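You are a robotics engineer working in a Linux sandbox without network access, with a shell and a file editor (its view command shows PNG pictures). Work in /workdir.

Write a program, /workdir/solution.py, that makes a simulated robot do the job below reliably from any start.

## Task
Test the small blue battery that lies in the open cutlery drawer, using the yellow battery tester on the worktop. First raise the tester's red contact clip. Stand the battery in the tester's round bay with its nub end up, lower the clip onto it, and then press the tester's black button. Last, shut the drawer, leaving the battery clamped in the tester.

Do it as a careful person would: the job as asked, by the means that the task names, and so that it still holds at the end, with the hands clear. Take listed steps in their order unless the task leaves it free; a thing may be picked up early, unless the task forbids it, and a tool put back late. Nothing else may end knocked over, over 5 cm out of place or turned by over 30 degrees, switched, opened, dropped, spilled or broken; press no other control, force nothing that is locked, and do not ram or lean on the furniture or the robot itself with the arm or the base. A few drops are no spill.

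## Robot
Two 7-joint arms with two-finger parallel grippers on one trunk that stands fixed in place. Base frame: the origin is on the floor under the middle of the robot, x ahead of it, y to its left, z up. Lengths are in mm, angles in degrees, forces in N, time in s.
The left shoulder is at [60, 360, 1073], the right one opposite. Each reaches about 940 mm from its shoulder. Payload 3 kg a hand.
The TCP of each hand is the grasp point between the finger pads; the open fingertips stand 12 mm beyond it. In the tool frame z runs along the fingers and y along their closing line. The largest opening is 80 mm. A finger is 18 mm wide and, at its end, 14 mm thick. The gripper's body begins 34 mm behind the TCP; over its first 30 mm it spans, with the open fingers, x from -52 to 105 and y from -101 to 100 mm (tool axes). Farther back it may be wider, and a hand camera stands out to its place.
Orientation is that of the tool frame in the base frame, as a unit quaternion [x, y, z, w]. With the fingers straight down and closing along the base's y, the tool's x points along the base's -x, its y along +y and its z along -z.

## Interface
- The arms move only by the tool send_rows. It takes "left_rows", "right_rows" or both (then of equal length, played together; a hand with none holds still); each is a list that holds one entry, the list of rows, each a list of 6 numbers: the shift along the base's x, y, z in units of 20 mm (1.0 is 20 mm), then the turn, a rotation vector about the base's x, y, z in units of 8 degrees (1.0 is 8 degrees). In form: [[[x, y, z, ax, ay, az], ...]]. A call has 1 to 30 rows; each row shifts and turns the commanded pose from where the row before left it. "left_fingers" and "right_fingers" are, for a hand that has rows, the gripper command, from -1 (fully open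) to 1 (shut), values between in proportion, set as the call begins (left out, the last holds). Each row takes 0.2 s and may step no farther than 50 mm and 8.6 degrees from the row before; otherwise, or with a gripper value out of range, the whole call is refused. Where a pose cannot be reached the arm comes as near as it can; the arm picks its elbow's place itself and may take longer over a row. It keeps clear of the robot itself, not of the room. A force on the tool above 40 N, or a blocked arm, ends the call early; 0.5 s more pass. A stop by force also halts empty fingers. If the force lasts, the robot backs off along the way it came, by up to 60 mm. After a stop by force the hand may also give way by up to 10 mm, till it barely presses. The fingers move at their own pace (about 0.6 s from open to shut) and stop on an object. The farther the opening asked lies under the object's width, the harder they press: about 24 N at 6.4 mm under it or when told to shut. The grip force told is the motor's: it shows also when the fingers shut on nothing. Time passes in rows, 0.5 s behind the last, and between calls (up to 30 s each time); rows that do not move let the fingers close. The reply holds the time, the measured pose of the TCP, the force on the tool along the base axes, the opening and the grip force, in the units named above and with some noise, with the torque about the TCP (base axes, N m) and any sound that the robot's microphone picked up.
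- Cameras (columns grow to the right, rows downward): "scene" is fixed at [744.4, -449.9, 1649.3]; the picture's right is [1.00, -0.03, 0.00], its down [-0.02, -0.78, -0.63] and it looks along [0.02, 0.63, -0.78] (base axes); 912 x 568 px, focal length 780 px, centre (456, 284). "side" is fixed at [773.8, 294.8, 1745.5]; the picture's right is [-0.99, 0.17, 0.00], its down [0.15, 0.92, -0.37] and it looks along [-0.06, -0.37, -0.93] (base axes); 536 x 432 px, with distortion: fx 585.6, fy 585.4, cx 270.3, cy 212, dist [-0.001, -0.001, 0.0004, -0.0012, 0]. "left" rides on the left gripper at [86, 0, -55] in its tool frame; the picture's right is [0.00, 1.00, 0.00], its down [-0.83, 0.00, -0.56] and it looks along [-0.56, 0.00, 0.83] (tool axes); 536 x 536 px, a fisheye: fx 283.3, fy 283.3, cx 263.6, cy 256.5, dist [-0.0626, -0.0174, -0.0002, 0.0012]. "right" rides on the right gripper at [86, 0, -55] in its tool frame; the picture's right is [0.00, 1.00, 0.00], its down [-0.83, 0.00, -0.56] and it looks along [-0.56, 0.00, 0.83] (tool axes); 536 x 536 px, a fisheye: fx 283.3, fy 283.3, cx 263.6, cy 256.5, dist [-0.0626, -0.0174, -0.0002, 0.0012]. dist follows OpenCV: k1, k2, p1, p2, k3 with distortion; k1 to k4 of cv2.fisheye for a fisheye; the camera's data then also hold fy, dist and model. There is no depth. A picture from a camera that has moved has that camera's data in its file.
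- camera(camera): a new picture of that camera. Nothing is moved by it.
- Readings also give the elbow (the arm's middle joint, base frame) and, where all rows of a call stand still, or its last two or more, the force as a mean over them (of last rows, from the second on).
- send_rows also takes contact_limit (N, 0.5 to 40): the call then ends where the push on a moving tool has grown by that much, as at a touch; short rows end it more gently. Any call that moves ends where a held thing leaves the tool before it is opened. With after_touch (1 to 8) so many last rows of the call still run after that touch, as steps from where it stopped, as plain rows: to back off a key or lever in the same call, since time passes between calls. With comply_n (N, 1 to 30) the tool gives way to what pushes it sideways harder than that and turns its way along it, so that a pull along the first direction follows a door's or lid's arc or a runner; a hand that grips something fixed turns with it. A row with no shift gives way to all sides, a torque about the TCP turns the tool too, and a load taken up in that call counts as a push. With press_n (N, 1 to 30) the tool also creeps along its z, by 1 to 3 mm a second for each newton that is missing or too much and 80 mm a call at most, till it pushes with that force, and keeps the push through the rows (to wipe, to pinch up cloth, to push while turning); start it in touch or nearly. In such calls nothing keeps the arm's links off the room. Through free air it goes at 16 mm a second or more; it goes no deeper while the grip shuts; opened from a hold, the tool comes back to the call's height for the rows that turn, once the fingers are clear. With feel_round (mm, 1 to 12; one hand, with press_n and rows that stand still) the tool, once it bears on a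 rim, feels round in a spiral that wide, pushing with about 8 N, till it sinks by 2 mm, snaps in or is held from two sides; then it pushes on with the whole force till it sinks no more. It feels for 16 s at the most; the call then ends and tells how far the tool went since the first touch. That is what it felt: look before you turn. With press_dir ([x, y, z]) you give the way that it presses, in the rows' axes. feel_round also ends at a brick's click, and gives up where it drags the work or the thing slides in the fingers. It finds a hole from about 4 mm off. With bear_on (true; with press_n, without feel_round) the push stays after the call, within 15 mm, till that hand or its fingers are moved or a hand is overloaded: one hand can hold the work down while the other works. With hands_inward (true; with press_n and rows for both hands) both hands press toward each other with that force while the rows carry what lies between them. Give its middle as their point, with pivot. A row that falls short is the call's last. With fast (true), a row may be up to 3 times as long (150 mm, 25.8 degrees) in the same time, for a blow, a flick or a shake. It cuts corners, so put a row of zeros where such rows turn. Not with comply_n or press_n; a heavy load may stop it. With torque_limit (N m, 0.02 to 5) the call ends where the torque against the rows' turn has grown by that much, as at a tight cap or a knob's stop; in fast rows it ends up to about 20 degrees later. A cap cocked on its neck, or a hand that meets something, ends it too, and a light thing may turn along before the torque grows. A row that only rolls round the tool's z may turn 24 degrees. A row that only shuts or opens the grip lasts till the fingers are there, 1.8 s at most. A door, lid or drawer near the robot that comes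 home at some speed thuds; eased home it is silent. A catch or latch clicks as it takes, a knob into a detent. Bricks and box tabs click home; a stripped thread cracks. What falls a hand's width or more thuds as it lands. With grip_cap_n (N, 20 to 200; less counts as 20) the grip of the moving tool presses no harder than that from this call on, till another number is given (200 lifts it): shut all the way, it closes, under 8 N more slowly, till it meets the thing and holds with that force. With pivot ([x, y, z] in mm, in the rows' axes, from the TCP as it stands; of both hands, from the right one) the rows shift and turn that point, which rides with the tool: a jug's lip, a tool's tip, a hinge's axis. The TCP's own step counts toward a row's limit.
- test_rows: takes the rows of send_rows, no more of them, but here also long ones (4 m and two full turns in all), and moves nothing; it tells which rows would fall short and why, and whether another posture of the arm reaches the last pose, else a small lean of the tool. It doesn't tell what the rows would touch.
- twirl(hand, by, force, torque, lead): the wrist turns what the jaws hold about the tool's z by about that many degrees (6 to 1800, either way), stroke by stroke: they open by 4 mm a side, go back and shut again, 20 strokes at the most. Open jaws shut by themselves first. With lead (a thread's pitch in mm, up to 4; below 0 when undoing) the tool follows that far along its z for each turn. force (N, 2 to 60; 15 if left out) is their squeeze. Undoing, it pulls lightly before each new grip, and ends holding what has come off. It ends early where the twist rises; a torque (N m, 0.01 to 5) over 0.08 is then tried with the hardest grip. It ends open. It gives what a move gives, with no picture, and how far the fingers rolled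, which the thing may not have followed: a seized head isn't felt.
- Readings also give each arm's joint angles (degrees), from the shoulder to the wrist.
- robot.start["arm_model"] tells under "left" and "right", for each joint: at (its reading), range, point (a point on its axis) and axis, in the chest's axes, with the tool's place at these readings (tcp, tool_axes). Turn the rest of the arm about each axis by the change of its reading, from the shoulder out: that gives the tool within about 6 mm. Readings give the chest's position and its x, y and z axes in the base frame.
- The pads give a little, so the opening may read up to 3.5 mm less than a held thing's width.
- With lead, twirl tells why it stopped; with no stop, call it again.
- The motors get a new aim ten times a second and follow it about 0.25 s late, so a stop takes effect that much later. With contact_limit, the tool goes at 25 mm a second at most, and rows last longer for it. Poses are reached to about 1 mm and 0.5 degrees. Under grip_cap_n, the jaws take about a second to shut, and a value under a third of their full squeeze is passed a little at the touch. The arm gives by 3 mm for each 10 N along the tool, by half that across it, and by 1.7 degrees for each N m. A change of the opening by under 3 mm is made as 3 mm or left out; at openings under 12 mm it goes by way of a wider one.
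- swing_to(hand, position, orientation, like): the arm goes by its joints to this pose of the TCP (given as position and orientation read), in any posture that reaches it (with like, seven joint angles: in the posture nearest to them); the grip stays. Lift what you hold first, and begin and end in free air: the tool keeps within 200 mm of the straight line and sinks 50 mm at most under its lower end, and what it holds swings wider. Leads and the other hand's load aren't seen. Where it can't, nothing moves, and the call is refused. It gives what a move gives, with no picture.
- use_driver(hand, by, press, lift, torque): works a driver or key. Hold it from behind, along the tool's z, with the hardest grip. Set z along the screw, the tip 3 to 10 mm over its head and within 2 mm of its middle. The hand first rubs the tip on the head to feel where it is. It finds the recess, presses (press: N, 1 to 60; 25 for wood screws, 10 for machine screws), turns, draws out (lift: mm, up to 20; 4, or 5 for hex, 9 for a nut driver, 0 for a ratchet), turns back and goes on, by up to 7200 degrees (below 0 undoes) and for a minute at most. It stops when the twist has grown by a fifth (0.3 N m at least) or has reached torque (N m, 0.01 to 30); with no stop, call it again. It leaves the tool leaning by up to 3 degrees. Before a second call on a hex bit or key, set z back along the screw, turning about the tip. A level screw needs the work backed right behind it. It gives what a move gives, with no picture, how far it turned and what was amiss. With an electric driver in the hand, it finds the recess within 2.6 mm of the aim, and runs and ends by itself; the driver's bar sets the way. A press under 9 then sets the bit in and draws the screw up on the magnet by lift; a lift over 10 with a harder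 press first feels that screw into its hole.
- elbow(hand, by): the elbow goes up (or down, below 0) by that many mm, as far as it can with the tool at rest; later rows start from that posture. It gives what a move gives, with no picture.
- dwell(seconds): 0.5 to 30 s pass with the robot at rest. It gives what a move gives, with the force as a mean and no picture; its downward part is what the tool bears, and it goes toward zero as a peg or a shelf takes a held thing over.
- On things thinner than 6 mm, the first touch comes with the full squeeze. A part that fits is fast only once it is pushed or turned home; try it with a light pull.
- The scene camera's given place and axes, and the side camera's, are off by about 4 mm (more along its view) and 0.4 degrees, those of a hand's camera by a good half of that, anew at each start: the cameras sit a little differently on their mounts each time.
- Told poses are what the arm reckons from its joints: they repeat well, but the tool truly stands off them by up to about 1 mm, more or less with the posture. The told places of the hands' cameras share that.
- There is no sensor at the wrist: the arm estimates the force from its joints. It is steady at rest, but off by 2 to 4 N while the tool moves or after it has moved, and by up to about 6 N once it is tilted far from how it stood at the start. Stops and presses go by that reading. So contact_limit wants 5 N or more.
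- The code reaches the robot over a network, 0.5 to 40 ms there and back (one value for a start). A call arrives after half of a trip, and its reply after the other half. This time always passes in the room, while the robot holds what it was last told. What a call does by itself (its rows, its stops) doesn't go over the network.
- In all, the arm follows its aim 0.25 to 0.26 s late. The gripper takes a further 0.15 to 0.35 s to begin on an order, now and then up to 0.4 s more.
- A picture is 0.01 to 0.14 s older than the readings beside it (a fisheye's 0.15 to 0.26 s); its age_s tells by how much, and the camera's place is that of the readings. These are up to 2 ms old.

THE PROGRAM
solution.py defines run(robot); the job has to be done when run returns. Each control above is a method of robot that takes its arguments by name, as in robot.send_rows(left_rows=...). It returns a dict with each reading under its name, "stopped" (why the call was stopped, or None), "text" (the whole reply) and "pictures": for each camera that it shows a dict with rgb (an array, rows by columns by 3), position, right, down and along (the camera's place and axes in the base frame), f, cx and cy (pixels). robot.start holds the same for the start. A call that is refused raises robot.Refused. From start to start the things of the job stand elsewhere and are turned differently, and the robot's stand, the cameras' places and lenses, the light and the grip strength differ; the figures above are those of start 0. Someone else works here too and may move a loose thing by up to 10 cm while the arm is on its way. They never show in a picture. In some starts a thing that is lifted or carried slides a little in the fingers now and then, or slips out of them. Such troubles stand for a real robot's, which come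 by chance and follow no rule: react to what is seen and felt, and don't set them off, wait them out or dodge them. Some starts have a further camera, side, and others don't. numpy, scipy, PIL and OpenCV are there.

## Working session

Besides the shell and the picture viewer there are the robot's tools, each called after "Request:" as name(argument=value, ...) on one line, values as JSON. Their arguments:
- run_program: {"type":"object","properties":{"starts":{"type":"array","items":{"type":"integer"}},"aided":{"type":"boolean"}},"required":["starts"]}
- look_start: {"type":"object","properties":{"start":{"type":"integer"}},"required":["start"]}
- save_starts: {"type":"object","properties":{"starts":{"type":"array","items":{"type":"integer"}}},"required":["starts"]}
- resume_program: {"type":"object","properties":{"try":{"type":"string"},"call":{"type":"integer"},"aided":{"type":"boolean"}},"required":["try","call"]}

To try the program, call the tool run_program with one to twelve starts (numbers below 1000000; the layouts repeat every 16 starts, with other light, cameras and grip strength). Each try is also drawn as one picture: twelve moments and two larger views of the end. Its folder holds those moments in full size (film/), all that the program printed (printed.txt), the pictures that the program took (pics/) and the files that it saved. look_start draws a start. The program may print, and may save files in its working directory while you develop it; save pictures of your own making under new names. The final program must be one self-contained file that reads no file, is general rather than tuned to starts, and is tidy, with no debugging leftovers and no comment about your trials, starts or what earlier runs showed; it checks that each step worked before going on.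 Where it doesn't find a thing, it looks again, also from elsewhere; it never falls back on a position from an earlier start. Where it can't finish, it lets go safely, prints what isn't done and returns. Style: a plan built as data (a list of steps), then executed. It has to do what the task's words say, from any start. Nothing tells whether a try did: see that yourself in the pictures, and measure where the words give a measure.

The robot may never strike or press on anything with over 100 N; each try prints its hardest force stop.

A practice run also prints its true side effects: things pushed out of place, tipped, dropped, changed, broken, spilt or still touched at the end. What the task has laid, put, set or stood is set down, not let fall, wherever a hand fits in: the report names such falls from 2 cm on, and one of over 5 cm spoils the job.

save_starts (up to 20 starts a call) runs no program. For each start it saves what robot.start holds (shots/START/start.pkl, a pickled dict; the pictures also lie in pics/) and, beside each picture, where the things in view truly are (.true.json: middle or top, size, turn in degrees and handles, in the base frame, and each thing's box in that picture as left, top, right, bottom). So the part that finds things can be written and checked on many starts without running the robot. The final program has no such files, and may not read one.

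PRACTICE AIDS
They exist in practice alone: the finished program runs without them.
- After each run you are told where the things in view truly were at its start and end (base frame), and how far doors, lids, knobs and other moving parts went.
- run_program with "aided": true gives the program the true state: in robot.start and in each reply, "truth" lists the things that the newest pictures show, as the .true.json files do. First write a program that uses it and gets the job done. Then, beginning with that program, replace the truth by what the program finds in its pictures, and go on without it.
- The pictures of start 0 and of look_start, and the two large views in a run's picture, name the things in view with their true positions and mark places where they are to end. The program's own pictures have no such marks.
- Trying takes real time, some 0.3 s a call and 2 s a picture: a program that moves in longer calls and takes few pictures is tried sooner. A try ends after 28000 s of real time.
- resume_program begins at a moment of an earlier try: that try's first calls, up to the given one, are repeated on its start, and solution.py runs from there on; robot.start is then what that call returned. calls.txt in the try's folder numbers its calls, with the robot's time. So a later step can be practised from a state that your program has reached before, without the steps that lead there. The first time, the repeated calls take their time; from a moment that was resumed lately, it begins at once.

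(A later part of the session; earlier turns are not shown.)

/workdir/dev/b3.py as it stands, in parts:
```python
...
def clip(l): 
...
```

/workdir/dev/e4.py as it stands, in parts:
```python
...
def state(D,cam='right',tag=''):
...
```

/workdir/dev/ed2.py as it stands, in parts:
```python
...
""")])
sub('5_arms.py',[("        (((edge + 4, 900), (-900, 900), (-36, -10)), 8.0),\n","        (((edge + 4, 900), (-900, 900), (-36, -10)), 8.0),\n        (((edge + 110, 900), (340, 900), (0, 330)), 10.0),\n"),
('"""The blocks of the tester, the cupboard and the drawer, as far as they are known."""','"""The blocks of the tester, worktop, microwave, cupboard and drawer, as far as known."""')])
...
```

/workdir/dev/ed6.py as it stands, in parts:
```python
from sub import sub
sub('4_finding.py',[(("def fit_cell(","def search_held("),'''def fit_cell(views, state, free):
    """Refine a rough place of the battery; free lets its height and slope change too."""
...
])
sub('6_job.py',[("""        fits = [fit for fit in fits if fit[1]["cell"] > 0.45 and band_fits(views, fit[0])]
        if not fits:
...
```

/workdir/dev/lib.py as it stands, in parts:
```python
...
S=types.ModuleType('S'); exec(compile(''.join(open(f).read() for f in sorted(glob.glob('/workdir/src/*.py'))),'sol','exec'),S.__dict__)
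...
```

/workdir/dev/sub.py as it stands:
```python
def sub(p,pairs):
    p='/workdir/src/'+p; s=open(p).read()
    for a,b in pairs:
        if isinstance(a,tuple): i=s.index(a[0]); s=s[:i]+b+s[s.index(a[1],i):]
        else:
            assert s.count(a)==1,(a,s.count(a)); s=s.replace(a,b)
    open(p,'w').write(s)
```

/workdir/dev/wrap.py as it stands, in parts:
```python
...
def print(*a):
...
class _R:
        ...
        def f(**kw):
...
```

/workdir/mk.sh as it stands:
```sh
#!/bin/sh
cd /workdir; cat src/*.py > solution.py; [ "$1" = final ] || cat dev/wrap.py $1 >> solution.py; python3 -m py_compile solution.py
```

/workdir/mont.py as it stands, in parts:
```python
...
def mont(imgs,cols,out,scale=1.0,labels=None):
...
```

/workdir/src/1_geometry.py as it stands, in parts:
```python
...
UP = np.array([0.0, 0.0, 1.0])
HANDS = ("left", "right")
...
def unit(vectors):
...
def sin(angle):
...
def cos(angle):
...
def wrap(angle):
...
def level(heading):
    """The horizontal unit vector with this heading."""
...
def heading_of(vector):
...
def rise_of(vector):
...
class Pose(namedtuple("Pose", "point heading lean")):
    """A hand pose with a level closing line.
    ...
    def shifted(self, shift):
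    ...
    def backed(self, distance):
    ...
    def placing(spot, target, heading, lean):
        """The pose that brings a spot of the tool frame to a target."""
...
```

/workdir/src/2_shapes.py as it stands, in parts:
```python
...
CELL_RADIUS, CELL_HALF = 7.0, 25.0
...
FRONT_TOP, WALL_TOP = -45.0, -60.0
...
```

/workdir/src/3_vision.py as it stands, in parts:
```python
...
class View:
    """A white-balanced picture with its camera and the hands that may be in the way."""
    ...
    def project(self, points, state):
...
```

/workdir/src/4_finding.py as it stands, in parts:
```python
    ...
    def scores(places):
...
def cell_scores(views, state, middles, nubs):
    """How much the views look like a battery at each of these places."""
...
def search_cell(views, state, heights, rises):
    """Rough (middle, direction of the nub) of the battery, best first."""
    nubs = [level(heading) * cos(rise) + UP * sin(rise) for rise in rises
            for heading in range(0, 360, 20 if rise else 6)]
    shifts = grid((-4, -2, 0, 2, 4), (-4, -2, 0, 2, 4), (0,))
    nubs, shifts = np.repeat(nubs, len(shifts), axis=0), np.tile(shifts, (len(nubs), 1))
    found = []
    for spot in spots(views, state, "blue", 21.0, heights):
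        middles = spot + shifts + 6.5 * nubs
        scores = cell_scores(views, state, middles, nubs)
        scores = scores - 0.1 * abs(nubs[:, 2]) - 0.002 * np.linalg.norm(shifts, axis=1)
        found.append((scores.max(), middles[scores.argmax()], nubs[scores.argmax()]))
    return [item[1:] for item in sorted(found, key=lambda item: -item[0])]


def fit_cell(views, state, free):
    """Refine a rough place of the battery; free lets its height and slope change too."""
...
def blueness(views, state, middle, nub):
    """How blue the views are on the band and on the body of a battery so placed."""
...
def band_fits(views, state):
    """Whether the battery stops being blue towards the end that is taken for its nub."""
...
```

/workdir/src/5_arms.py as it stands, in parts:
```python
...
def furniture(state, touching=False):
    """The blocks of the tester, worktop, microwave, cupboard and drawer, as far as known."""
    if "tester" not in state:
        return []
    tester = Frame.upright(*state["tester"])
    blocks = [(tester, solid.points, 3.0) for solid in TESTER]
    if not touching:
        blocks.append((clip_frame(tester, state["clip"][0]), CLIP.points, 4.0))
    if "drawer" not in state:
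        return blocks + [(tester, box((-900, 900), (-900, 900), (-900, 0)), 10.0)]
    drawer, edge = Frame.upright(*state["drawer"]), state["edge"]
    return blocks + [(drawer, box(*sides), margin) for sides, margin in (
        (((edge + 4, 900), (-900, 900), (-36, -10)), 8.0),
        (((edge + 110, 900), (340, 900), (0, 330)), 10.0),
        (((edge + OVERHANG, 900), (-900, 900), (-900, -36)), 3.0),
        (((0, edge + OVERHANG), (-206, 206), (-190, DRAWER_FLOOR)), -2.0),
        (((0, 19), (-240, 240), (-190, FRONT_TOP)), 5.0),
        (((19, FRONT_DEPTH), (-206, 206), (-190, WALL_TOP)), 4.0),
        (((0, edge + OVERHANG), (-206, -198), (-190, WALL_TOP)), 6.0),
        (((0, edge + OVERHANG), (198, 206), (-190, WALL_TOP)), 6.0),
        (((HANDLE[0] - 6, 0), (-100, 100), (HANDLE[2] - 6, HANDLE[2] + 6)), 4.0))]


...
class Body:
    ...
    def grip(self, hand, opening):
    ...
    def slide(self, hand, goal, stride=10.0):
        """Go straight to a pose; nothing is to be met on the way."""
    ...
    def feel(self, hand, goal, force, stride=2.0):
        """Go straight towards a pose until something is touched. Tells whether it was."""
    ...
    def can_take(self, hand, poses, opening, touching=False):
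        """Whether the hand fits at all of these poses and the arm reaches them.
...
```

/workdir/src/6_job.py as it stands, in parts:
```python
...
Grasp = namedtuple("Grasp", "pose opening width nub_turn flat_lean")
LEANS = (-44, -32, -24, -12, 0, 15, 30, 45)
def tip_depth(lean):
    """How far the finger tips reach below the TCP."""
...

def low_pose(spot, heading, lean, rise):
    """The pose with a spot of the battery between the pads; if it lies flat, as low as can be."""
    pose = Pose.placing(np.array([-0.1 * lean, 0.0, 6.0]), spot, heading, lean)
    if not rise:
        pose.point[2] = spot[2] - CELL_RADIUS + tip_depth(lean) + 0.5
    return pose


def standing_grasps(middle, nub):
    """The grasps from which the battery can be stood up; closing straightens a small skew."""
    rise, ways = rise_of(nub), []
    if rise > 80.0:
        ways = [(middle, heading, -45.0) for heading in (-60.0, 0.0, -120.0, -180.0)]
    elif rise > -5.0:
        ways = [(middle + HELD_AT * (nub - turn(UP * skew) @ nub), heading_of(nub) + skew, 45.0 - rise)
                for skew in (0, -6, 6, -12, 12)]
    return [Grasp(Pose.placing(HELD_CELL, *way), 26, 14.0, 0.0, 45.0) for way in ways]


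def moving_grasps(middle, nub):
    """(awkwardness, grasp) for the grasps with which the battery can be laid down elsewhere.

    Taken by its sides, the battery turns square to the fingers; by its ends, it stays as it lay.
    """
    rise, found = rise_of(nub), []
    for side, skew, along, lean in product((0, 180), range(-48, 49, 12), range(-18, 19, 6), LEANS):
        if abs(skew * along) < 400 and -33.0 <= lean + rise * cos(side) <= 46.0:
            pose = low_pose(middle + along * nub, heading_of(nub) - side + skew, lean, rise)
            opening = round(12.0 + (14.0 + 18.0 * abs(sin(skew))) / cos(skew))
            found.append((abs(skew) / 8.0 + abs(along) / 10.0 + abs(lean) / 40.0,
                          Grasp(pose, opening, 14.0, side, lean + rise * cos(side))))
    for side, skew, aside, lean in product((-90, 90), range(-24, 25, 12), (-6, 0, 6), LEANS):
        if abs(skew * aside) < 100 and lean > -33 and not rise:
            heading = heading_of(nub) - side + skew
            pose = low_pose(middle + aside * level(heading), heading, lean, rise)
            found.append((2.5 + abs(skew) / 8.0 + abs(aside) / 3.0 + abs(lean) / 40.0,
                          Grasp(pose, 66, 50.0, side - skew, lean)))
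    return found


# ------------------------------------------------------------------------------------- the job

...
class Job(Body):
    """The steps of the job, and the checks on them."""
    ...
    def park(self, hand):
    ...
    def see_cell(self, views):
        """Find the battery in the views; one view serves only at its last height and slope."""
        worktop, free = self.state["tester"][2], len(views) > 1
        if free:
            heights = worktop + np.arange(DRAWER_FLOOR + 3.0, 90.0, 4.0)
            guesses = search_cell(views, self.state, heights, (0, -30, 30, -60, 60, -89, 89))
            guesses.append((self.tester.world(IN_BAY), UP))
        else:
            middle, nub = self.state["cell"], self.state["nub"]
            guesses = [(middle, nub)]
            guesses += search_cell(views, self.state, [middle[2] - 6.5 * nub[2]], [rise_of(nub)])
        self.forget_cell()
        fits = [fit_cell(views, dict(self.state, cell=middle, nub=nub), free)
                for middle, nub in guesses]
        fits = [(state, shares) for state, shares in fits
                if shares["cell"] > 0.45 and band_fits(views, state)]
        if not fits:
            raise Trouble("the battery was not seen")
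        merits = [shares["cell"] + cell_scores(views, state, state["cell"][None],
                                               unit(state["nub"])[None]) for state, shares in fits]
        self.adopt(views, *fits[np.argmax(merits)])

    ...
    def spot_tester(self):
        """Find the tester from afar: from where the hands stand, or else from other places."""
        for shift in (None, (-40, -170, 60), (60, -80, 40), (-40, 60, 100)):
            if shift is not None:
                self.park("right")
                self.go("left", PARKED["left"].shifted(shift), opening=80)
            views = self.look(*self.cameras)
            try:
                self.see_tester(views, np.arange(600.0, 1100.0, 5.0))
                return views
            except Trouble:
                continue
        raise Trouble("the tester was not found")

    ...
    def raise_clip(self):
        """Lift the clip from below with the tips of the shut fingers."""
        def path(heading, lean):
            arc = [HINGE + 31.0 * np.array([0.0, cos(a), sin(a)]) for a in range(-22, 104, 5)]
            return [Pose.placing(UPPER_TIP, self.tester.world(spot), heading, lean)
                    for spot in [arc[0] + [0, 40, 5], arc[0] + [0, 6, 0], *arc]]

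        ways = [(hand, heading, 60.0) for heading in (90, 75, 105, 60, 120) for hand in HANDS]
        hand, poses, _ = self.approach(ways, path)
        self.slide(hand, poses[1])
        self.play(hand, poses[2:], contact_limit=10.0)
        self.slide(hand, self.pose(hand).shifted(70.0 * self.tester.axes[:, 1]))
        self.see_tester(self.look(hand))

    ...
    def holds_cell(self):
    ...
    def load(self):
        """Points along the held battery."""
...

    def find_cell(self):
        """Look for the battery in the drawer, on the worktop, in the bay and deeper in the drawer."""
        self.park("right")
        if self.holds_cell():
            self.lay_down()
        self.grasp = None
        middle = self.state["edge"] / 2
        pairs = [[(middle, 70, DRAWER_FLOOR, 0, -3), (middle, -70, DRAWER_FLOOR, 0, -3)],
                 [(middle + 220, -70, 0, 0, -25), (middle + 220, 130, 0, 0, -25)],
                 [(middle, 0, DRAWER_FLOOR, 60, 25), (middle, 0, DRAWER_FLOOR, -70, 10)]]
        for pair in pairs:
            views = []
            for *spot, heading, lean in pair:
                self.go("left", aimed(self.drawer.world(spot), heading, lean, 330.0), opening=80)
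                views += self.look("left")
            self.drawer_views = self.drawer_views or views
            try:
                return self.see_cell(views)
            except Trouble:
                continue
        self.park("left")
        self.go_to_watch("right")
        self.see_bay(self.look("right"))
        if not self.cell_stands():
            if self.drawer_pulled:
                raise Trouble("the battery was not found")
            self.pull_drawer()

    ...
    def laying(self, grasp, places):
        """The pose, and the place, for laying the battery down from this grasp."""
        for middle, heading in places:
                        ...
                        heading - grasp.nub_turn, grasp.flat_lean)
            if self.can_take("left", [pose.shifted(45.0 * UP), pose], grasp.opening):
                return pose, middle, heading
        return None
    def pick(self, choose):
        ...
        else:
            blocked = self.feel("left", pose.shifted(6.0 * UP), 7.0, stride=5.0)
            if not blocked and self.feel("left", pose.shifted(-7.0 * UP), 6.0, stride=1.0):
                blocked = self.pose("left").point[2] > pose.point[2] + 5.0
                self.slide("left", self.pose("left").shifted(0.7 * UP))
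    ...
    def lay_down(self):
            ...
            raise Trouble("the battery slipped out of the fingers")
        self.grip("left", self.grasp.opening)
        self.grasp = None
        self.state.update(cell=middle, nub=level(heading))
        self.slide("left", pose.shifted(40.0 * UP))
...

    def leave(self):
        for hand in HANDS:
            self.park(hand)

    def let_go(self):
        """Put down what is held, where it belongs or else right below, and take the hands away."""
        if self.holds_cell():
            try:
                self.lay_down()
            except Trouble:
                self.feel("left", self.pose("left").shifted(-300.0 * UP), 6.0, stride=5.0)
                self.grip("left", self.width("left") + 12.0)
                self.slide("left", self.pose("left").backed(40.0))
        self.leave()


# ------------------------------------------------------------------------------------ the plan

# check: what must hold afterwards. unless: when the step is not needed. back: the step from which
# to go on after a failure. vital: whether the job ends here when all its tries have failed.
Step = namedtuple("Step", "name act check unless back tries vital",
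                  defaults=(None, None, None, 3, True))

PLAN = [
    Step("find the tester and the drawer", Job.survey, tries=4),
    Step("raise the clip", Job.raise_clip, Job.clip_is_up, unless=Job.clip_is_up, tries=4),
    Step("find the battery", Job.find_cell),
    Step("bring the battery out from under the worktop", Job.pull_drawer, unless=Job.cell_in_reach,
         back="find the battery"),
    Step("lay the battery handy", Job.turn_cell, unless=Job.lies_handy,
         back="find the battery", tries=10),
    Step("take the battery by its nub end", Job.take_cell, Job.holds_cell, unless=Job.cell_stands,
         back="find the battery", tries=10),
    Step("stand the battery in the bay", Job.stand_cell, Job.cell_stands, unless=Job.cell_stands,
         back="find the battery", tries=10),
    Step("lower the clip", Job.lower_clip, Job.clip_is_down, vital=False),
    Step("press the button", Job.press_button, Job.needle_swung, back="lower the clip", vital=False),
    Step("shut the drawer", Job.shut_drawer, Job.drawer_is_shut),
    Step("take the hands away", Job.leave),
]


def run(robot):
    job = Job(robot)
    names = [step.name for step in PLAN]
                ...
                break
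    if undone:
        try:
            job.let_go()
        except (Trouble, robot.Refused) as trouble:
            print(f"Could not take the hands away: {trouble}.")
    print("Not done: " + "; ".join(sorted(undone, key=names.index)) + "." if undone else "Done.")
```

```bash
cd /workdir/dev; cat > ed7.py <<'EOF'
from sub import sub
sub('6_job.py',[(("def low_pose(","def standing_grasps("),''),
(("def moving_grasps(","# ------------------------------------------------------------------------------------- the job"),'''def holds(middle, nub):
    """(awkwardness, spot, heading, span, width, nub_turn) for the ways to close on the battery.

    Taken by its sides, it turns square to the fingers; by its ends, it stays as it lay.
    """
    for side, skew, along in product((0, 180), range(-48, 49, 12), range(-18, 19, 6)):
        if abs(skew * along) < 400:
            yield (abs(skew) / 8.0 + abs(along) / 10.0, middle + along * nub,
                   heading_of(nub) - side + skew, (14.0 + 18.0 * abs(sin(skew))) / cos(skew),
                   14.0, side)
    for side, skew, aside in product((-90, 90), range(-24, 25, 12), (-6, 0, 6)):
        heading = heading_of(nub) - side + skew
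        if abs(skew * aside) < 100 and not nub[2]:
            yield (2.5 + abs(skew) / 8.0 + abs(aside) / 3.0, middle + aside * level(heading),
                   heading, 52.0, 50.0, side - skew)


def moving_grasps(middle, nub):
    """(awkwardness, grasp) for the grasps with which the battery can be laid down elsewhere.

    Near a wall the hand may stand off to one side, so that one finger draws the battery in.
    """
    for hold, lean, draw in product(holds(middle, nub), LEANS, (0, -1, 1)):
        awkwardness, spot, heading, span, width, nub_turn = hold
        flat_lean = lean + rise_of(nub) * cos(nub_turn)
        pose = Pose.placing(np.array([-0.1 * lean, draw * (36.0 - span / 2), 6.0]), spot, heading, lean)
        if not nub[2]:
            pose.point[2] = middle[2] - CELL_RADIUS + tip_depth(lean) + 0.5
        if -33.0 <= flat_lean <= 46.0 and not (draw and nub[2]):
            yield (awkwardness + abs(lean) / 40.0 + 4.0 * abs(draw),
                   Grasp(pose, 80 if draw else round(span + 12.0), width, nub_turn, flat_lean))


'''),
("""            if self.can_take("left", [pose.shifted(45.0 * UP), pose], grasp.opening):""","""            if self.can_take("left", [pose.shifted(45.0 * UP), pose], grasp.width + 14.0):"""),
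("""        self.grip("left", self.grasp.opening)
        self.grasp = None
        self.state.update""","""        self.grip("left", self.grasp.width + 14.0)
        self.grasp = None
        self.state.update"""),
("self.pose(\"left\").point[2] > pose.point[2] + 5.0","self.pose(\"left\").point[2] > pose.point[2] + 8.0"),
("""            blocked = self.feel("left", pose.shifted(6.0 * UP), 7.0, stride=5.0)""","""            blocked = self.feel("left", pose.shifted(9.0 * UP), 7.0, stride=5.0)"""),
])
sub('4_finding.py',[("""        found.append((scores.max(), middles[scores.argmax()], nubs[scores.argmax()]))
    return [item[1:] for item in sorted(found, key=lambda item: -item[0])]
""","""        flipped = nubs @ nubs[scores.argmax()] < 0.0
        found += [(middles[best], nubs[best])
                  for best in (scores.argmax(), np.where(flipped, scores, -9.0).argmax())]
    return found
"""),("Rough (middle, direction of the nub) of the battery, best first.","Rough (middle, direction of the nub) for each blue patch, either way round.")])
sub('5_arms.py',[("(-190, FRONT_TOP)), 5.0)","(-190, FRONT_TOP)), 3.0)"),("(-190, WALL_TOP)), 4.0)","(-190, WALL_TOP)), 2.0)"),("(-206, -198), (-190, WALL_TOP)), 6.0)","(-206, -198), (-190, WALL_TOP)), 3.0)"),("(198, 206), (-190, WALL_TOP)), 6.0)","(198, 206), (-190, WALL_TOP)), 3.0)")])
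EOF
python3 ed7.py; cat > cov3.py <<'EOF'
from cov import *
if __name__=='__main__':
    rng=np.random.default_rng(int(sys.argv[1])); A=[]
    for k in range(int(sys.argv[2])):
        h=rng.uniform(-180,180); rel=np.array([rng.uniform(-180,110),rng.uniform(-200,200)])
        e=25*abs(S.level(h)[:2])+7*abs(S.level(h+90)[:2])
        rel[0]=max(rel[0],-170+e[0]); rel[1]=np.clip(rel[1],-198+e[1],198-e[1])
        A.append((k%16,rel.round(),round(h)))
    t=time.time(); R=mp.Pool(2).map(one,A); print(time.time()-t)
    from collections import Counter
    print(Counter((p,r.split()[0]) for a,p,r in R))
    im=np.full((660,900,3),255,np.uint8); f=lambda q:(int(450-2*q[1]),int(260-2*q[0]))
    cv2.rectangle(im,f((-170,198)),f((125,-198)),(0,0,0)); cv2.line(im,f((82,198)),f((82,-198)),(128,128,128))
    for (s,rel,h),p,r in R:
        d=23*S.level(h)[:2]; cv2.line(im,f(rel-d),f(rel+d),(0,0,255) if p<0 else (255,128,0) if p else (0,160,0),3)
    cv2.imwrite('/workdir/v/a.png',im)
EOF
python3 cov3.py 1 160; python3 h4.py | grep -v "015_start10.*not seen\|011_\|start10"
```

```text
312.40068650245667
Counter({(0, 'move'): 91, (-1, 'NONE'): 25, (0, 'stand'): 22, (77, 'move'): 20, (77, 'stand'): 2})
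269
012_start15 [9, 10] [ 0.9  0.5 -0.5] 180 0
014_start25 [11] [-0.4 -0.7  1.5] 2 -26
014_start25 [12] [ 0.1 -0.6  1.5] 1 -22
016_start24 [40] [ 0.1 -2.1  2.3] 0 -7
016_start24 [41] [ 0.2 -2.2  2.3] 1 -6
016_start24 [42] [ -1.  -11.    2.3] 180 -7
017_start25 [14, 15] not seen
017_start25 [16, 17] [-1.6 -1.6 -1.6] -113 89
017_start25 [18] [-0.8 -1.1 -1.6] -114 89
017_start25 [21, 22] not seen
017_start25 [23, 24] not seen
017_start25 [25, 26] [-2.4  0.7 -4.7] -1 0
017_start25 [27, 28] [-0.3  0.5 -4.7] 2 0
017_start25 [29, 30] [-0.1  0.5 -4.7] 2 0
017_start25 [31, 32] [-0.3  0.7 -4.7] 2 0
017_start25 [33, 34] [-0.4  0.3 -4.7] 2 0
017_start25 [35, 36] [-0.3  0.4 -4.7] 2 0
017_start25 [37, 38] [-0.5  0.2 -4.7] 2 0
017_start25 [39, 40] [-0.3  0.5 -4.7] 2 0
017_start25 [41, 42] [-0.4  0.4 -4.7] 2 0
017_start25 [43, 44] [-0.3  0.1 -4.7] 2 0
017_start25 [45, 46] [-0.2  0.1 -4.7] 2 0
017_start27 [16, 17] not seen
017_start27 [18, 19] [-1.   0.1 -1.5] 101 85
017_start27 [20] [ 2.6 -2.5 -1.5] -149 85
017_start27 [21] [ 2.3 -2.3 -1.5] 45 85
017_start27 [22] [ 2.8 -3.  -1.5] 49 84
017_start27 [25, 26] [-2.5 -0.7  3.6] -2 0
017_start27 [27] [0.3 0.2 3.6] 0 0
017_start27 [31, 32] not seen
017_start27 [33, 34] [-1.3 -0.7  0.4] 176 87
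017_start27 [35, 36] not seen
017_start27 [37, 38] [-1.  -0.5  0.1] -177 87
017_start27 [39, 40] not seen
017_start27 [41, 42] [-2.7 -0.9 -1.6] -2 83
017_start27 [43, 44] not seen
017_start27 [45, 46] [-0.8 -0.5 -0.5] 159 89
017_start27 [47, 48] not seen
017_start27 [49, 50] [-0.4 -0.3 -0. ] 178 86
017_start27 [51, 52] not seen
017_start27 [53, 54] [-0.3 -0.4 -0. ] -176 87
017_start27 [55, 56] not seen
017_start27 [57, 58] [-1.3 -0.6  0.3] -180 86
017_start27 [59, 60] not seen
017_start27 [61, 62] [-1.1 -0.5  0.2] -179 86
017_start27 [63, 64] not seen
017_start27 [65, 66] [-3.  -1.1 -1.2] 6 86
017_start27 [67, 68] not seen
017_start27 [69, 70] [-1.8 -1.  -0.7] 13 87
017_start27 [71, 72] not seen
017_start27 [73, 74] [-1.4 -0.7 -0.2] 140 89
017_start29 [15] [  0.  -10.    0.2] -179 0
017_start29 [22, 23] not seen
017_start29 [24, 25] [-0.3  0.5  0.7] -6 89
017_start29 [26] [0.1 0.9 0.7] -37 82
017_start29 [27] [-0.5  1.6  0.7] -36 82
017_start29 [43, 44] not seen
017_start29 [47, 48] not seen
017_start29 [51, 52] not seen
017_start29 [55, 56] not seen
017_start29 [59, 60] not seen
017_start29 [63, 64] not seen
017_start29 [67] [-12.9   1.9   1.2] -177 0
017_start29 [68] [-13.1   1.1   1.2] -179 0
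017_start29 [69, 70] not seen
017_start29 [73, 74] not seen
017_start29 [78, 79] not seen
017_start29 [82, 83] not seen
```

View /workdir/v/a.png

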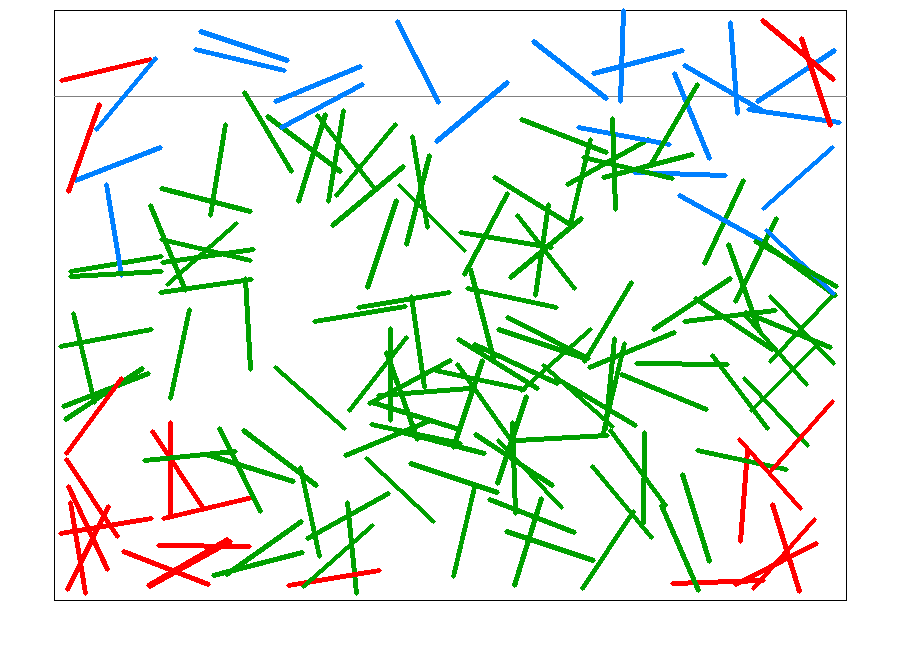

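```bash
cd /workdir/dev; cat > h6.py <<'EOF'
from lib import *
ims=[];lab=[]
for a in sys.argv[1:]:
    run,i=a.split(':'); l=pickle.load(open(glob.glob(f'/workdir/runs/{run}*')[0]+'/log.pkl','rb'))[int(i)]
    v=S.View(l['cam'],l['pic'],l['state']); c=[t for t in l['truth'] if t['name']=='alkaline cell'][-1]; p=v.project(np.array([c['centre']],float),l['est'])[0]
    k=3; M=np.array([[k,0,200-k*p[0]],[0,k,200-k*p[1]]]); ims.append(cv2.warpAffine(np.ascontiguousarray(l['pic']['rgb'][...,::-1]),M,(400,400),flags=cv2.INTER_CUBIC)); lab.append(a)
    st=l['est']; m,n=st['cell'],st['nub']
    for g in [(m,n)]+S.search_cell([v],st,[m[2]-6.5*n[2]],[S.rise_of(n)])[:4]:
        s,q=S.fit_cell([v],dict(st,cell=g[0],nub=g[1]),False)
        print(a,(s['cell']-c['centre']).round(1),round(S.wrap(S.heading_of(s['nub'])-c['yaw'])),{k:round(float(x),2) for k,x in q.items()},np.round(S.blueness([v],s,s['cell'],s['nub']),2),S.cell_scores([v],s,s['cell'][None],S.unit(s['nub'])[None]))
mont(ims,4,'/workdir/v/a.png',.75,lab)
EOF
python3 h6.py 017_start29:15 017_start29:67 016_start24:28 012_start15:11
```

```text
017_start29:15 [ 40.9 -58.3   0.2] -5 {'cell': 0.0, 'band': 0.0} [0. 0.] [-0.]
017_start29:15 [  3.8 -14.9   0.2] -74 {'cell': 0.08, 'band': 0.0} [0.01 0.9 ] [0.88]
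017_start29:15 [  0.  -10.    0.2] -179 {'cell': 1.0, 'band': 0.17} [0.04 1.  ] [0.7]
017_start29:67 [0.2 3.4 1.2] 0 {'cell': 0.8, 'band': 1.0} [0.16 1.  ] [1.36]
017_start29:67 [-12.9   1.9   1.2] -177 {'cell': 0.86, 'band': 0.15} [0.06 1.  ] [1.39]
017_start29:67 [0.2 3.4 1.2] 0 {'cell': 0.83, 'band': 1.0} [0.16 1.  ] [1.36]
016_start24:28 [-0.5  0.  -0.9] 0 {'cell': 0.94, 'band': 0.8} [0.05 0.41] [0.5]
016_start24:28 [ -1.9 -14.4  -0.9] -180 {'cell': 0.9, 'band': 0.44} [1.   0.57] [0.67]
016_start24:28 [-0.5 -0.5 -0.9] 0 {'cell': 0.94, 'band': 0.8} [0.06 0.42] [0.51]
012_start15:11 [ 0.6  0.9 -0.5] 180 {'cell': 0.6, 'band': 1.0} [0.57 0.81] [0.68]
012_start15:11 [-16.7   1.3  -0.5] 179 {'cell': 0.33, 'band': 0.36} [0.83 0.17] [0.69]
012_start15:11 [-27.8   1.1  -0.5] 2 {'cell': 0.43, 'band': 0.02} [0.22 1.  ] [0.74]
012_start15:11 [-0.8  0.9 -0.5] -1 {'cell': 0.56, 'band': 0.56} [0.14 0.83] [0.82]
012_start15:11 [15.3  0.8 -0.5] -179 {'cell': 0.36, 'band': 0.11} [0.03 0.64] [0.57]
```

View /workdir/v/a.png

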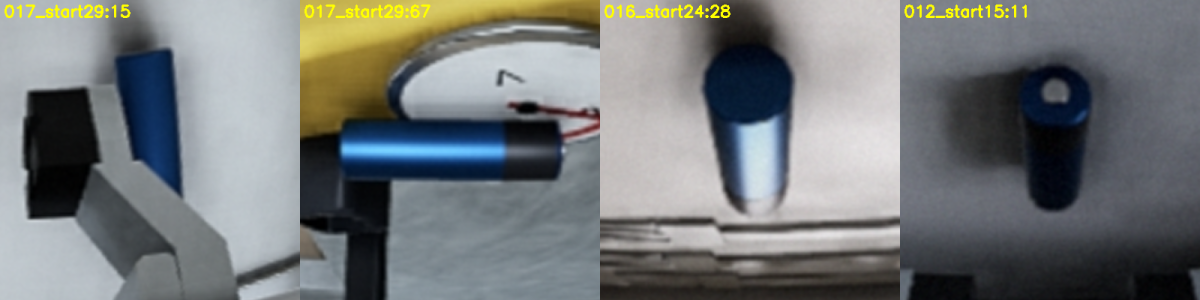

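```bash
cd /workdir/dev; cat > ed8.py <<'EOF'
from sub import sub
sub('6_job.py',[
("""                if shares["cell"] > 0.45 and band_fits(views, state)]""","""                if shares["cell"] > 0.45 and shares["band"] > 0.3 and band_fits(views, state)]"""),
("""        ways = [(hand, heading, 60.0) for heading in (90, 75, 105, 60, 120) for hand in HANDS]
""","""        self.empty_hand()
        ways = [(hand, heading, 60.0) for heading in (90, 75, 105, 60, 120) for hand in HANDS]
"""),
("""        self.park("right")
        if self.holds_cell():
            self.lay_down()
        self.grasp = None
        middle =""","""        self.empty_hand()
        self.park("right")
        middle ="""),
("    def find_cell(self):",'''    def empty_hand(self):
        if self.holds_cell():
            self.park("right")
            self.lay_down()
        self.grasp = None

    def find_cell(self):'''),
(("    def leave(self):","# ------------------------------------------------------------------------------------ the plan"),'''    def leave(self):
        """Put down what is still held, in the drawer or else right below, and park the hands."""
        try:
            self.empty_hand()
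        except Trouble:
            if self.holds_cell():
                self.feel("left", self.pose("left").shifted(-300.0 * UP), 6.0, stride=5.0)
                self.grip("left", self.width("left") + 12.0)
                self.slide("left", self.pose("left").backed(40.0))
        for hand in sorted(HANDS, key=lambda hand: -self.pose(hand).point[2]):
            self.park(hand)


'''),
(("# check: what must hold","def run(robot):"),'''# check: what must hold afterwards. unless: when the step is not needed. back: the step from which
# to go on after a failure. vital: whether the job is given up when all its tries have failed.
Step = namedtuple("Step", "name act check unless back tries vital",
                  defaults=(None, None, None, 3, True))

PLAN = [
    Step("find the tester and the drawer", Job.survey, tries=4),
    Step("raise the clip", Job.raise_clip, Job.clip_is_up, unless=Job.clip_is_up, tries=5),
    Step("find the battery", Job.find_cell),
    Step("bring the battery out from under the worktop", Job.pull_drawer, unless=Job.cell_in_reach,
         back="find the battery"),
    Step("lay the battery handy", Job.turn_cell, unless=Job.lies_handy,
         back="find the battery", tries=10),
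    Step("take the battery by its nub end", Job.take_cell, Job.holds_cell, unless=Job.cell_stands,
         back="find the battery", tries=10),
    Step("stand the battery in the bay", Job.stand_cell, Job.cell_stands, unless=Job.cell_stands,
         back="raise the clip", tries=10),
    Step("lower the clip", Job.lower_clip, Job.clip_is_down, tries=4, vital=False),
    Step("press the button", Job.press_button, Job.needle_swung, back="lower the clip",
         vital=False),
    Step("shut the drawer", Job.shut_drawer, Job.drawer_is_shut),
    Step("take the hands away", Job.leave, vital=False),
]


'''),
("""                break
    if undone:
        try:
            job.let_go()
        except (Trouble, robot.Refused) as trouble:
            print(f"Could not take the hands away: {trouble}.")
""","""                index = len(PLAN) - 1
"""),
])
EOF
python3 ed8.py; cd ..; ./mk.sh; awk 'length>100{print FILENAME": "FNR": "length}' src/*.py
```

```text
src/2_shapes.py: 62: 101
src/4_finding.py: 70: 101
src/4_finding.py: 237: 102
src/6_job.py: 19: 103
src/6_job.py: 49: 104
src/6_job.py: 316: 102
src/6_job.py: 365: 102
src/6_job.py: 369: 101
src/6_job.py: 532: 104
```

Request:
run_program(starts=[33,37,39,40,46,48], aided=true)

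```text
start 33: the program ran to its end; ended at 215 s after 114 calls; force stops 0; side effects: none; picture: runs/018_start33/film.png
truly, at the start (base frame, mm): battery tester contact clip middle [803.0, 2.0, 993.0], turned to -0.0 degrees (shut 0.0, open 110.0); alkaline cell middle [551.0, -45.0, 785.0], turned -106.0 degrees; battery tester bay top [805.0, -1.0, 940.0], turned -150.0 degrees; battery tester button middle [785.0, 33.0, 939.0], slid to -0.0 (shut 0.0, open 2.0); galley top drawer middle [678.0, -41.0, 792.0], slid to 300.0 (shut 0.0, open 377.0); microwave power dial middle [901.0, 367.0, 1094.0], turned to 180.0 degrees (shut 0.0, open 180.0); microwave timer dial middle [901.0, 367.0, 1002.0], turned to 0.0 degrees (shut 0.0, open 300.0); fork middle [622.0, 132.0, 780.0], turned -92.0 degrees; battery tester middle [830.0, 31.0, 948.0], turned -150.0 degrees; battery tester needle middle [856.0, 39.0, 940.0], turned to 0.0 degrees (shut 0.0, open 96.0); fork middle [625.0, 92.0, 780.0], turned -91.0 degrees; dessert spoon middle [633.0, -211.0, 783.0], turned -89.0 degrees; dessert spoon middle [617.0, -158.0, 783.0], turned -89.0 degrees; fork middle [617.0, 51.0, 780.0], turned -91.0 degrees
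truly, at the end (base frame, mm): battery tester contact clip middle [803.0, 2.0, 994.0], turned to 2.2 degrees (shut 0.0, open 110.0); alkaline cell middle [805.0, -2.0, 965.0], turned -66.0 degrees; battery tester bay top [805.0, -1.0, 940.0], turned -150.0 degrees; battery tester button middle [785.0, 33.0, 939.0], slid to -0.0 (shut 0.0, open 2.0); galley top drawer middle [978.0, -41.0, 792.0], slid to -0.0 (shut 0.0, open 377.0); microwave power dial middle [901.0, 367.0, 1094.0], turned to 180.0 degrees (shut 0.0, open 180.0); microwave timer dial middle [901.0, 367.0, 1002.0], turned to 0.0 degrees (shut 0.0, open 300.0)
truly, parts that move: battery tester contact clip turns from 0 (shut) to 110 (open) degrees: -0 at the start, -0 to 100.1 on the way, 2.2 at the end; battery tester button slides from 0 (shut) to 2 (open) mm: -0 at the start, -0 to 2 on the way, -0 at the end; galley top drawer slides from 0 (shut) to 377 (open) mm: 300 at the start, -0 to 300 on the way, -0 at the end; microwave power dial turns from 0 (shut) to 180 (open) degrees: 180 at the start, 180 to 180 on the way, 180 at the end; microwave timer dial turns from 0 (shut) to 300 (open) degrees: 0 at the start, 0 to 0 on the way, 0 at the end; battery tester needle turns from 0 (shut) to 96 (open) degrees: 0 at the start, 0 to 86.8 on the way, 0.3 at the end; galley second drawer slides from 0 (shut) to 377 (open) mm: 0 at the start, 0 to 0 on the way, 0 at the end; galley third drawer slides from 0 (shut) to 377 (open) mm: 0 at the start, 0 to 0 on the way, 0 at the end
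Done.

start 37: the program ran to its end; ended at 198 s after 109 calls; force stops 0; side effects: none; picture: runs/018_start37/film.png
truly, at the start (base frame, mm): battery tester contact clip middle [842.0, 1.0, 993.0], turned to -0.0 degrees (shut 0.0, open 110.0); alkaline cell middle [637.0, 22.0, 785.0], turned -9.0 degrees; battery tester bay top [844.0, -2.0, 940.0], turned -150.0 degrees; battery tester button middle [824.0, 32.0, 939.0], slid to -0.0 (shut 0.0, open 2.0); galley top drawer middle [678.0, 9.0, 792.0], slid to 300.0 (shut 0.0, open 377.0); dessert spoon middle [633.0, -161.0, 783.0], turned -89.0 degrees; dessert spoon middle [617.0, -108.0, 783.0], turned -89.0 degrees; battery tester middle [869.0, 30.0, 948.0], turned -150.0 degrees; fork middle [622.0, 182.0, 780.0], turned -92.0 degrees; battery tester needle middle [895.0, 38.0, 940.0], turned to 0.0 degrees (shut 0.0, open 96.0); fork middle [625.0, 142.0, 780.0], turned -91.0 degrees; fork middle [617.0, 101.0, 780.0], turned -91.0 degrees
truly, at the end (base frame, mm): battery tester contact clip middle [842.0, 1.0, 994.0], turned to 2.2 degrees (shut 0.0, open 110.0); alkaline cell middle [844.0, -3.0, 965.0], turned -55.0 degrees; battery tester bay top [844.0, -2.0, 940.0], turned -150.0 degrees; battery tester button middle [824.0, 32.0, 939.0], slid to -0.0 (shut 0.0, open 2.0); galley top drawer middle [978.0, 9.0, 792.0], slid to -0.0 (shut 0.0, open 377.0); microwave power dial middle [901.0, 417.0, 1094.0], turned to 180.0 degrees (shut 0.0, open 180.0); microwave timer dial middle [901.0, 417.0, 1002.0], turned to 0.0 degrees (shut 0.0, open 300.0); mini oven door middle [289.0, -662.0, 1071.0], turned to -0.0 degrees (shut 0.0, open 88.0)
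truly, parts that move: battery tester contact clip turns from 0 (shut) to 110 (open) degrees: -0 at the start, -0 to 101 on the way, 2.2 at the end; battery tester button slides from 0 (shut) to 2 (open) mm: -0 at the start, -0 to 2 on the way, -0 at the end; galley top drawer slides from 0 (shut) to 377 (open) mm: 300 at the start, -0 to 300 on the way, -0 at the end; battery tester needle turns from 0 (shut) to 96 (open) degrees: 0 at the start, 0 to 86.8 on the way, 0.3 at the end; mini oven door turns from 0 (shut) to 88 (open) degrees: -0 at the start, -0 to -0 on the way, -0 at the end; microwave timer dial turns from 0 (shut) to 300 (open) degrees: 0 at the start, 0 to 0 on the way, 0 at the end; microwave power dial turns from 0 (shut) to 180 (open) degrees: 180 at the start, 180 to 180 on the way, 180 at the end; galley second drawer slides from 0 (shut) to 377 (open) mm: 0 at the start, 0 to 0 on the way, 0 at the end
Done.

start 39: the program ran to its end; ended at 235 s after 131 calls; force stops 0; side effects: none; picture: runs/018_start39/film.png
truly, at the start (base frame, mm): battery tester contact clip middle [803.0, 120.0, 993.0], turned to -0.0 degrees (shut 0.0, open 110.0); alkaline cell middle [687.0, -68.0, 785.0], turned -151.0 degrees; battery tester bay top [805.0, 117.0, 940.0], turned -150.0 degrees; battery tester button middle [785.0, 151.0, 939.0], slid to -0.0 (shut 0.0, open 2.0); galley top drawer middle [678.0, -41.0, 792.0], slid to 300.0 (shut 0.0, open 377.0); dessert spoon middle [617.0, -158.0, 783.0], turned -89.0 degrees; dessert spoon middle [633.0, -211.0, 783.0], turned -89.0 degrees
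truly, at the end (base frame, mm): battery tester contact clip middle [803.0, 120.0, 994.0], turned to 2.2 degrees (shut 0.0, open 110.0); alkaline cell middle [805.0, 117.0, 965.0], turned -55.0 degrees; battery tester bay top [805.0, 117.0, 940.0], turned -150.0 degrees; battery tester button middle [785.0, 151.0, 939.0], slid to -0.0 (shut 0.0, open 2.0); galley top drawer middle [978.0, -41.0, 792.0], slid to -0.0 (shut 0.0, open 377.0); microwave power dial middle [901.0, 367.0, 1094.0], turned to 180.0 degrees (shut 0.0, open 180.0); microwave timer dial middle [901.0, 367.0, 1002.0], turned to 0.0 degrees (shut 0.0, open 300.0); battery tester middle [830.0, 149.0, 948.0], turned -150.0 degrees; battery tester needle middle [856.0, 157.0, 940.0], turned to 0.3 degrees (shut 0.0, open 96.0)
truly, parts that move: battery tester contact clip turns from 0 (shut) to 110 (open) degrees: -0 at the start, -0 to 100.8 on the way, 2.2 at the end; battery tester button slides from 0 (shut) to 2 (open) mm: -0 at the start, -0 to 2 on the way, -0 at the end; galley top drawer slides from 0 (shut) to 377 (open) mm: 300 at the start, -0 to 300 on the way, -0 at the end; battery tester needle turns from 0 (shut) to 96 (open) degrees: 0 at the start, 0 to 86.8 on the way, 0.3 at the end; microwave timer dial turns from 0 (shut) to 300 (open) degrees: 0 at the start, 0 to 0 on the way, 0 at the end; microwave power dial turns from 0 (shut) to 180 (open) degrees: 180 at the start, 180 to 180 on the way, 180 at the end; microwave door turns from 0 (shut) to 100 (open) degrees: 0 at the start, 0 to 0 on the way, 0 at the end; galley second drawer slides from 0 (shut) to 377 (open) mm: 0 at the start, 0 to 0 on the way, 0 at the end
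Could not take the battery by its nub end: the arm cannot reach the battery that way.
Could not take the battery by its nub end: the arm cannot reach the battery that way.
Done.

start 40: the program ran to its end; ended at 205 s after 113 calls; force stops 0; side effects: none; picture: runs/018_start40/film.png
truly, at the start (base frame, mm): battery tester contact clip middle [703.0, 0.0, 993.0], turned to -0.0 degrees (shut 0.0, open 110.0); alkaline cell middle [514.0, 3.0, 785.0], turned 173.0 degrees; battery tester bay top [705.0, -3.0, 940.0], turned -150.0 degrees; battery tester button middle [685.0, 31.0, 939.0], slid to -0.0 (shut 0.0, open 2.0); galley top drawer middle [578.0, 59.0, 792.0], slid to 300.0 (shut 0.0, open 377.0); microwave power dial middle [801.0, 467.0, 1094.0], turned to 180.0 degrees (shut 0.0, open 180.0); microwave timer dial middle [801.0, 467.0, 1002.0], turned to 0.0 degrees (shut 0.0, open 300.0); battery tester middle [730.0, 29.0, 948.0], turned -150.0 degrees; battery tester needle middle [756.0, 37.0, 940.0], turned to 0.0 degrees (shut 0.0, open 96.0); fork middle [522.0, 232.0, 780.0], turned -92.0 degrees; fork middle [525.0, 192.0, 780.0], turned -91.0 degrees
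truly, at the end (base frame, mm): battery tester contact clip middle [703.0, 0.0, 994.0], turned to 2.2 degrees (shut 0.0, open 110.0); alkaline cell middle [705.0, -4.0, 965.0], turned -71.0 degrees; battery tester bay top [705.0, -3.0, 940.0], turned -150.0 degrees; battery tester button middle [686.0, 31.0, 939.0], slid to -0.0 (shut 0.0, open 2.0); galley top drawer middle [878.0, 59.0, 792.0], slid to -0.0 (shut 0.0, open 377.0); microwave timer dial middle [801.0, 467.0, 1002.0], turned to 0.0 degrees (shut 0.0, open 300.0); battery tester needle middle [757.0, 37.0, 940.0], turned to 0.3 degrees (shut 0.0, open 96.0); battery tester middle [731.0, 29.0, 948.0], turned -150.0 degrees
truly, parts that move: battery tester contact clip turns from 0 (shut) to 110 (open) degrees: -0 at the start, -0 to 99.8 on the way, 2.2 at the end; battery tester button slides from 0 (shut) to 2 (open) mm: -0 at the start, -0 to 2 on the way, -0 at the end; galley top drawer slides from 0 (shut) to 377 (open) mm: 300 at the start, -0 to 300 on the way, -0 at the end; microwave power dial turns from 0 (shut) to 180 (open) degrees: 180 at the start, 180 to 180 on the way, 180 at the end; microwave timer dial turns from 0 (shut) to 300 (open) degrees: 0 at the start, 0 to 0 on the way, 0 at the end; battery tester needle turns from 0 (shut) to 96 (open) degrees: 0 at the start, 0 to 86.8 on the way, 0.3 at the end; galley second drawer slides from 0 (shut) to 377 (open) mm: 0 at the start, 0 to 0 on the way, 0 at the end; galley third drawer slides from 0 (shut) to 377 (open) mm: 0 at the start, 0 to 0 on the way, 0 at the end
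Done.

start 46: the program ran to its end; ended at 191 s after 109 calls; force stops 0; side effects: none; picture: runs/018_start46/film.png
truly, at the start (base frame, mm): battery tester contact clip middle [703.0, 11.0, 993.0], turned to -0.0 degrees (shut 0.0, open 110.0); alkaline cell middle [637.0, -1.0, 785.0], turned -5.0 degrees; battery tester bay top [705.0, 8.0, 940.0], turned -150.0 degrees; battery tester button middle [685.0, 42.0, 939.0], slid to -0.0 (shut 0.0, open 2.0); galley top drawer middle [578.0, 59.0, 792.0], slid to 300.0 (shut 0.0, open 377.0); microwave power dial middle [801.0, 467.0, 1094.0], turned to 180.0 degrees (shut 0.0, open 180.0); microwave timer dial middle [801.0, 467.0, 1002.0], turned to 0.0 degrees (shut 0.0, open 300.0); battery tester needle middle [756.0, 48.0, 940.0], turned to 0.0 degrees (shut 0.0, open 96.0); battery tester middle [730.0, 40.0, 948.0], turned -150.0 degrees; dessert spoon middle [533.0, -111.0, 783.0], turned -89.0 degrees; fork middle [522.0, 232.0, 780.0], turned -92.0 degrees; dessert spoon middle [517.0, -58.0, 783.0], turned -89.0 degrees; fork middle [525.0, 192.0, 780.0], turned -91.0 degrees; fork middle [517.0, 151.0, 780.0], turned -91.0 degrees
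truly, at the end (base frame, mm): battery tester contact clip middle [703.0, 11.0, 994.0], turned to 2.3 degrees (shut 0.0, open 110.0); alkaline cell middle [705.0, 8.0, 965.0], turned -58.0 degrees; battery tester bay top [704.0, 8.0, 940.0], turned -150.0 degrees; battery tester button middle [685.0, 42.0, 939.0], slid to -0.0 (shut 0.0, open 2.0); galley top drawer middle [878.0, 59.0, 792.0], slid to -0.0 (shut 0.0, open 377.0); microwave power dial middle [801.0, 467.0, 1094.0], turned to 180.0 degrees (shut 0.0, open 180.0); microwave timer dial middle [801.0, 467.0, 1002.0], turned to 0.0 degrees (shut 0.0, open 300.0); battery tester needle middle [756.0, 48.0, 940.0], turned to 0.3 degrees (shut 0.0, open 96.0); battery tester middle [730.0, 40.0, 948.0], turned -150.0 degrees
truly, parts that move: battery tester contact clip turns from 0 (shut) to 110 (open) degrees: -0 at the start, -0 to 102.2 on the way, 2.3 at the end; battery tester button slides from 0 (shut) to 2 (open) mm: -0 at the start, -0 to 2 on the way, -0 at the end; galley top drawer slides from 0 (shut) to 377 (open) mm: 300 at the start, -0 to 300 on the way, -0 at the end; microwave power dial turns from 0 (shut) to 180 (open) degrees: 180 at the start, 180 to 180 on the way, 180 at the end; microwave timer dial turns from 0 (shut) to 300 (open) degrees: 0 at the start, 0 to 0 on the way, 0 at the end; battery tester needle turns from 0 (shut) to 96 (open) degrees: 0 at the start, 0 to 86.8 on the way, 0.3 at the end; galley second drawer slides from 0 (shut) to 377 (open) mm: 0 at the start, 0 to 0 on the way, 0 at the end; galley third drawer slides from 0 (shut) to 377 (open) mm: 0 at the start, 0 to 0 on the way, 0 at the end
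Done.

start 48: the program ran to its end; ended at 268 s after 151 calls; force stops 0; side effects: none; picture: runs/018_start48/film.png
truly, at the start (base frame, mm): battery tester contact clip middle [874.0, 1.0, 993.0], turned to -0.0 degrees (shut 0.0, open 110.0); alkaline cell middle [721.0, 96.0, 785.0], turned -78.0 degrees; battery tester bay top [876.0, -2.0, 940.0], turned -150.0 degrees; battery tester button middle [856.0, 32.0, 939.0], slid to -0.0 (shut 0.0, open 2.0); galley top drawer middle [678.0, 9.0, 792.0], slid to 300.0 (shut 0.0, open 377.0); microwave power dial middle [901.0, 417.0, 1094.0], turned to 180.0 degrees (shut 0.0, open 180.0)
truly, at the end (base frame, mm): battery tester contact clip middle [873.0, 1.0, 994.0], turned to 2.3 degrees (shut 0.0, open 110.0); alkaline cell middle [876.0, -2.0, 965.0], turned -49.0 degrees; battery tester bay top [875.0, -2.0, 940.0], turned -150.0 degrees; battery tester button middle [856.0, 32.0, 939.0], slid to -0.0 (shut 0.0, open 2.0); galley top drawer middle [978.0, 9.0, 792.0], slid to -0.0 (shut 0.0, open 377.0); microwave power dial middle [901.0, 417.0, 1094.0], turned to 180.0 degrees (shut 0.0, open 180.0); microwave timer dial middle [901.0, 417.0, 1002.0], turned to 0.0 degrees (shut 0.0, open 300.0); mini oven door middle [289.0, -662.0, 1071.0], turned to -0.0 degrees (shut 0.0, open 88.0)
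truly, parts that move: battery tester contact clip turns from 0 (shut) to 110 (open) degrees: -0 at the start, -0 to 102.7 on the way, 2.3 at the end; battery tester button slides from 0 (shut) to 2 (open) mm: -0 at the start, -0 to 2 on the way, -0 at the end; galley top drawer slides from 0 (shut) to 377 (open) mm: 300 at the start, -0 to 300 on the way, -0 at the end; microwave power dial turns from 0 (shut) to 180 (open) degrees: 180 at the start, 180 to 180 on the way, 180 at the end; mini oven door turns from 0 (shut) to 88 (open) degrees: -0 at the start, -0 to -0 on the way, -0 at the end; battery tester needle turns from 0 (shut) to 96 (open) degrees: 0 at the start, 0 to 86.7 on the way, 0.3 at the end; microwave timer dial turns from 0 (shut) to 300 (open) degrees: 0 at the start, 0 to 0 on the way, 0 at the end; galley second drawer slides from 0 (shut) to 377 (open) mm: 0 at the start, 0 to 0 on the way, 0 at the end
Could not lay the battery handy: the arm cannot reach the battery that way.
Could not lay the battery handy: the arm cannot reach the battery that way.
Could not lay the battery handy: the arm cannot reach the battery that way.
Done.
```

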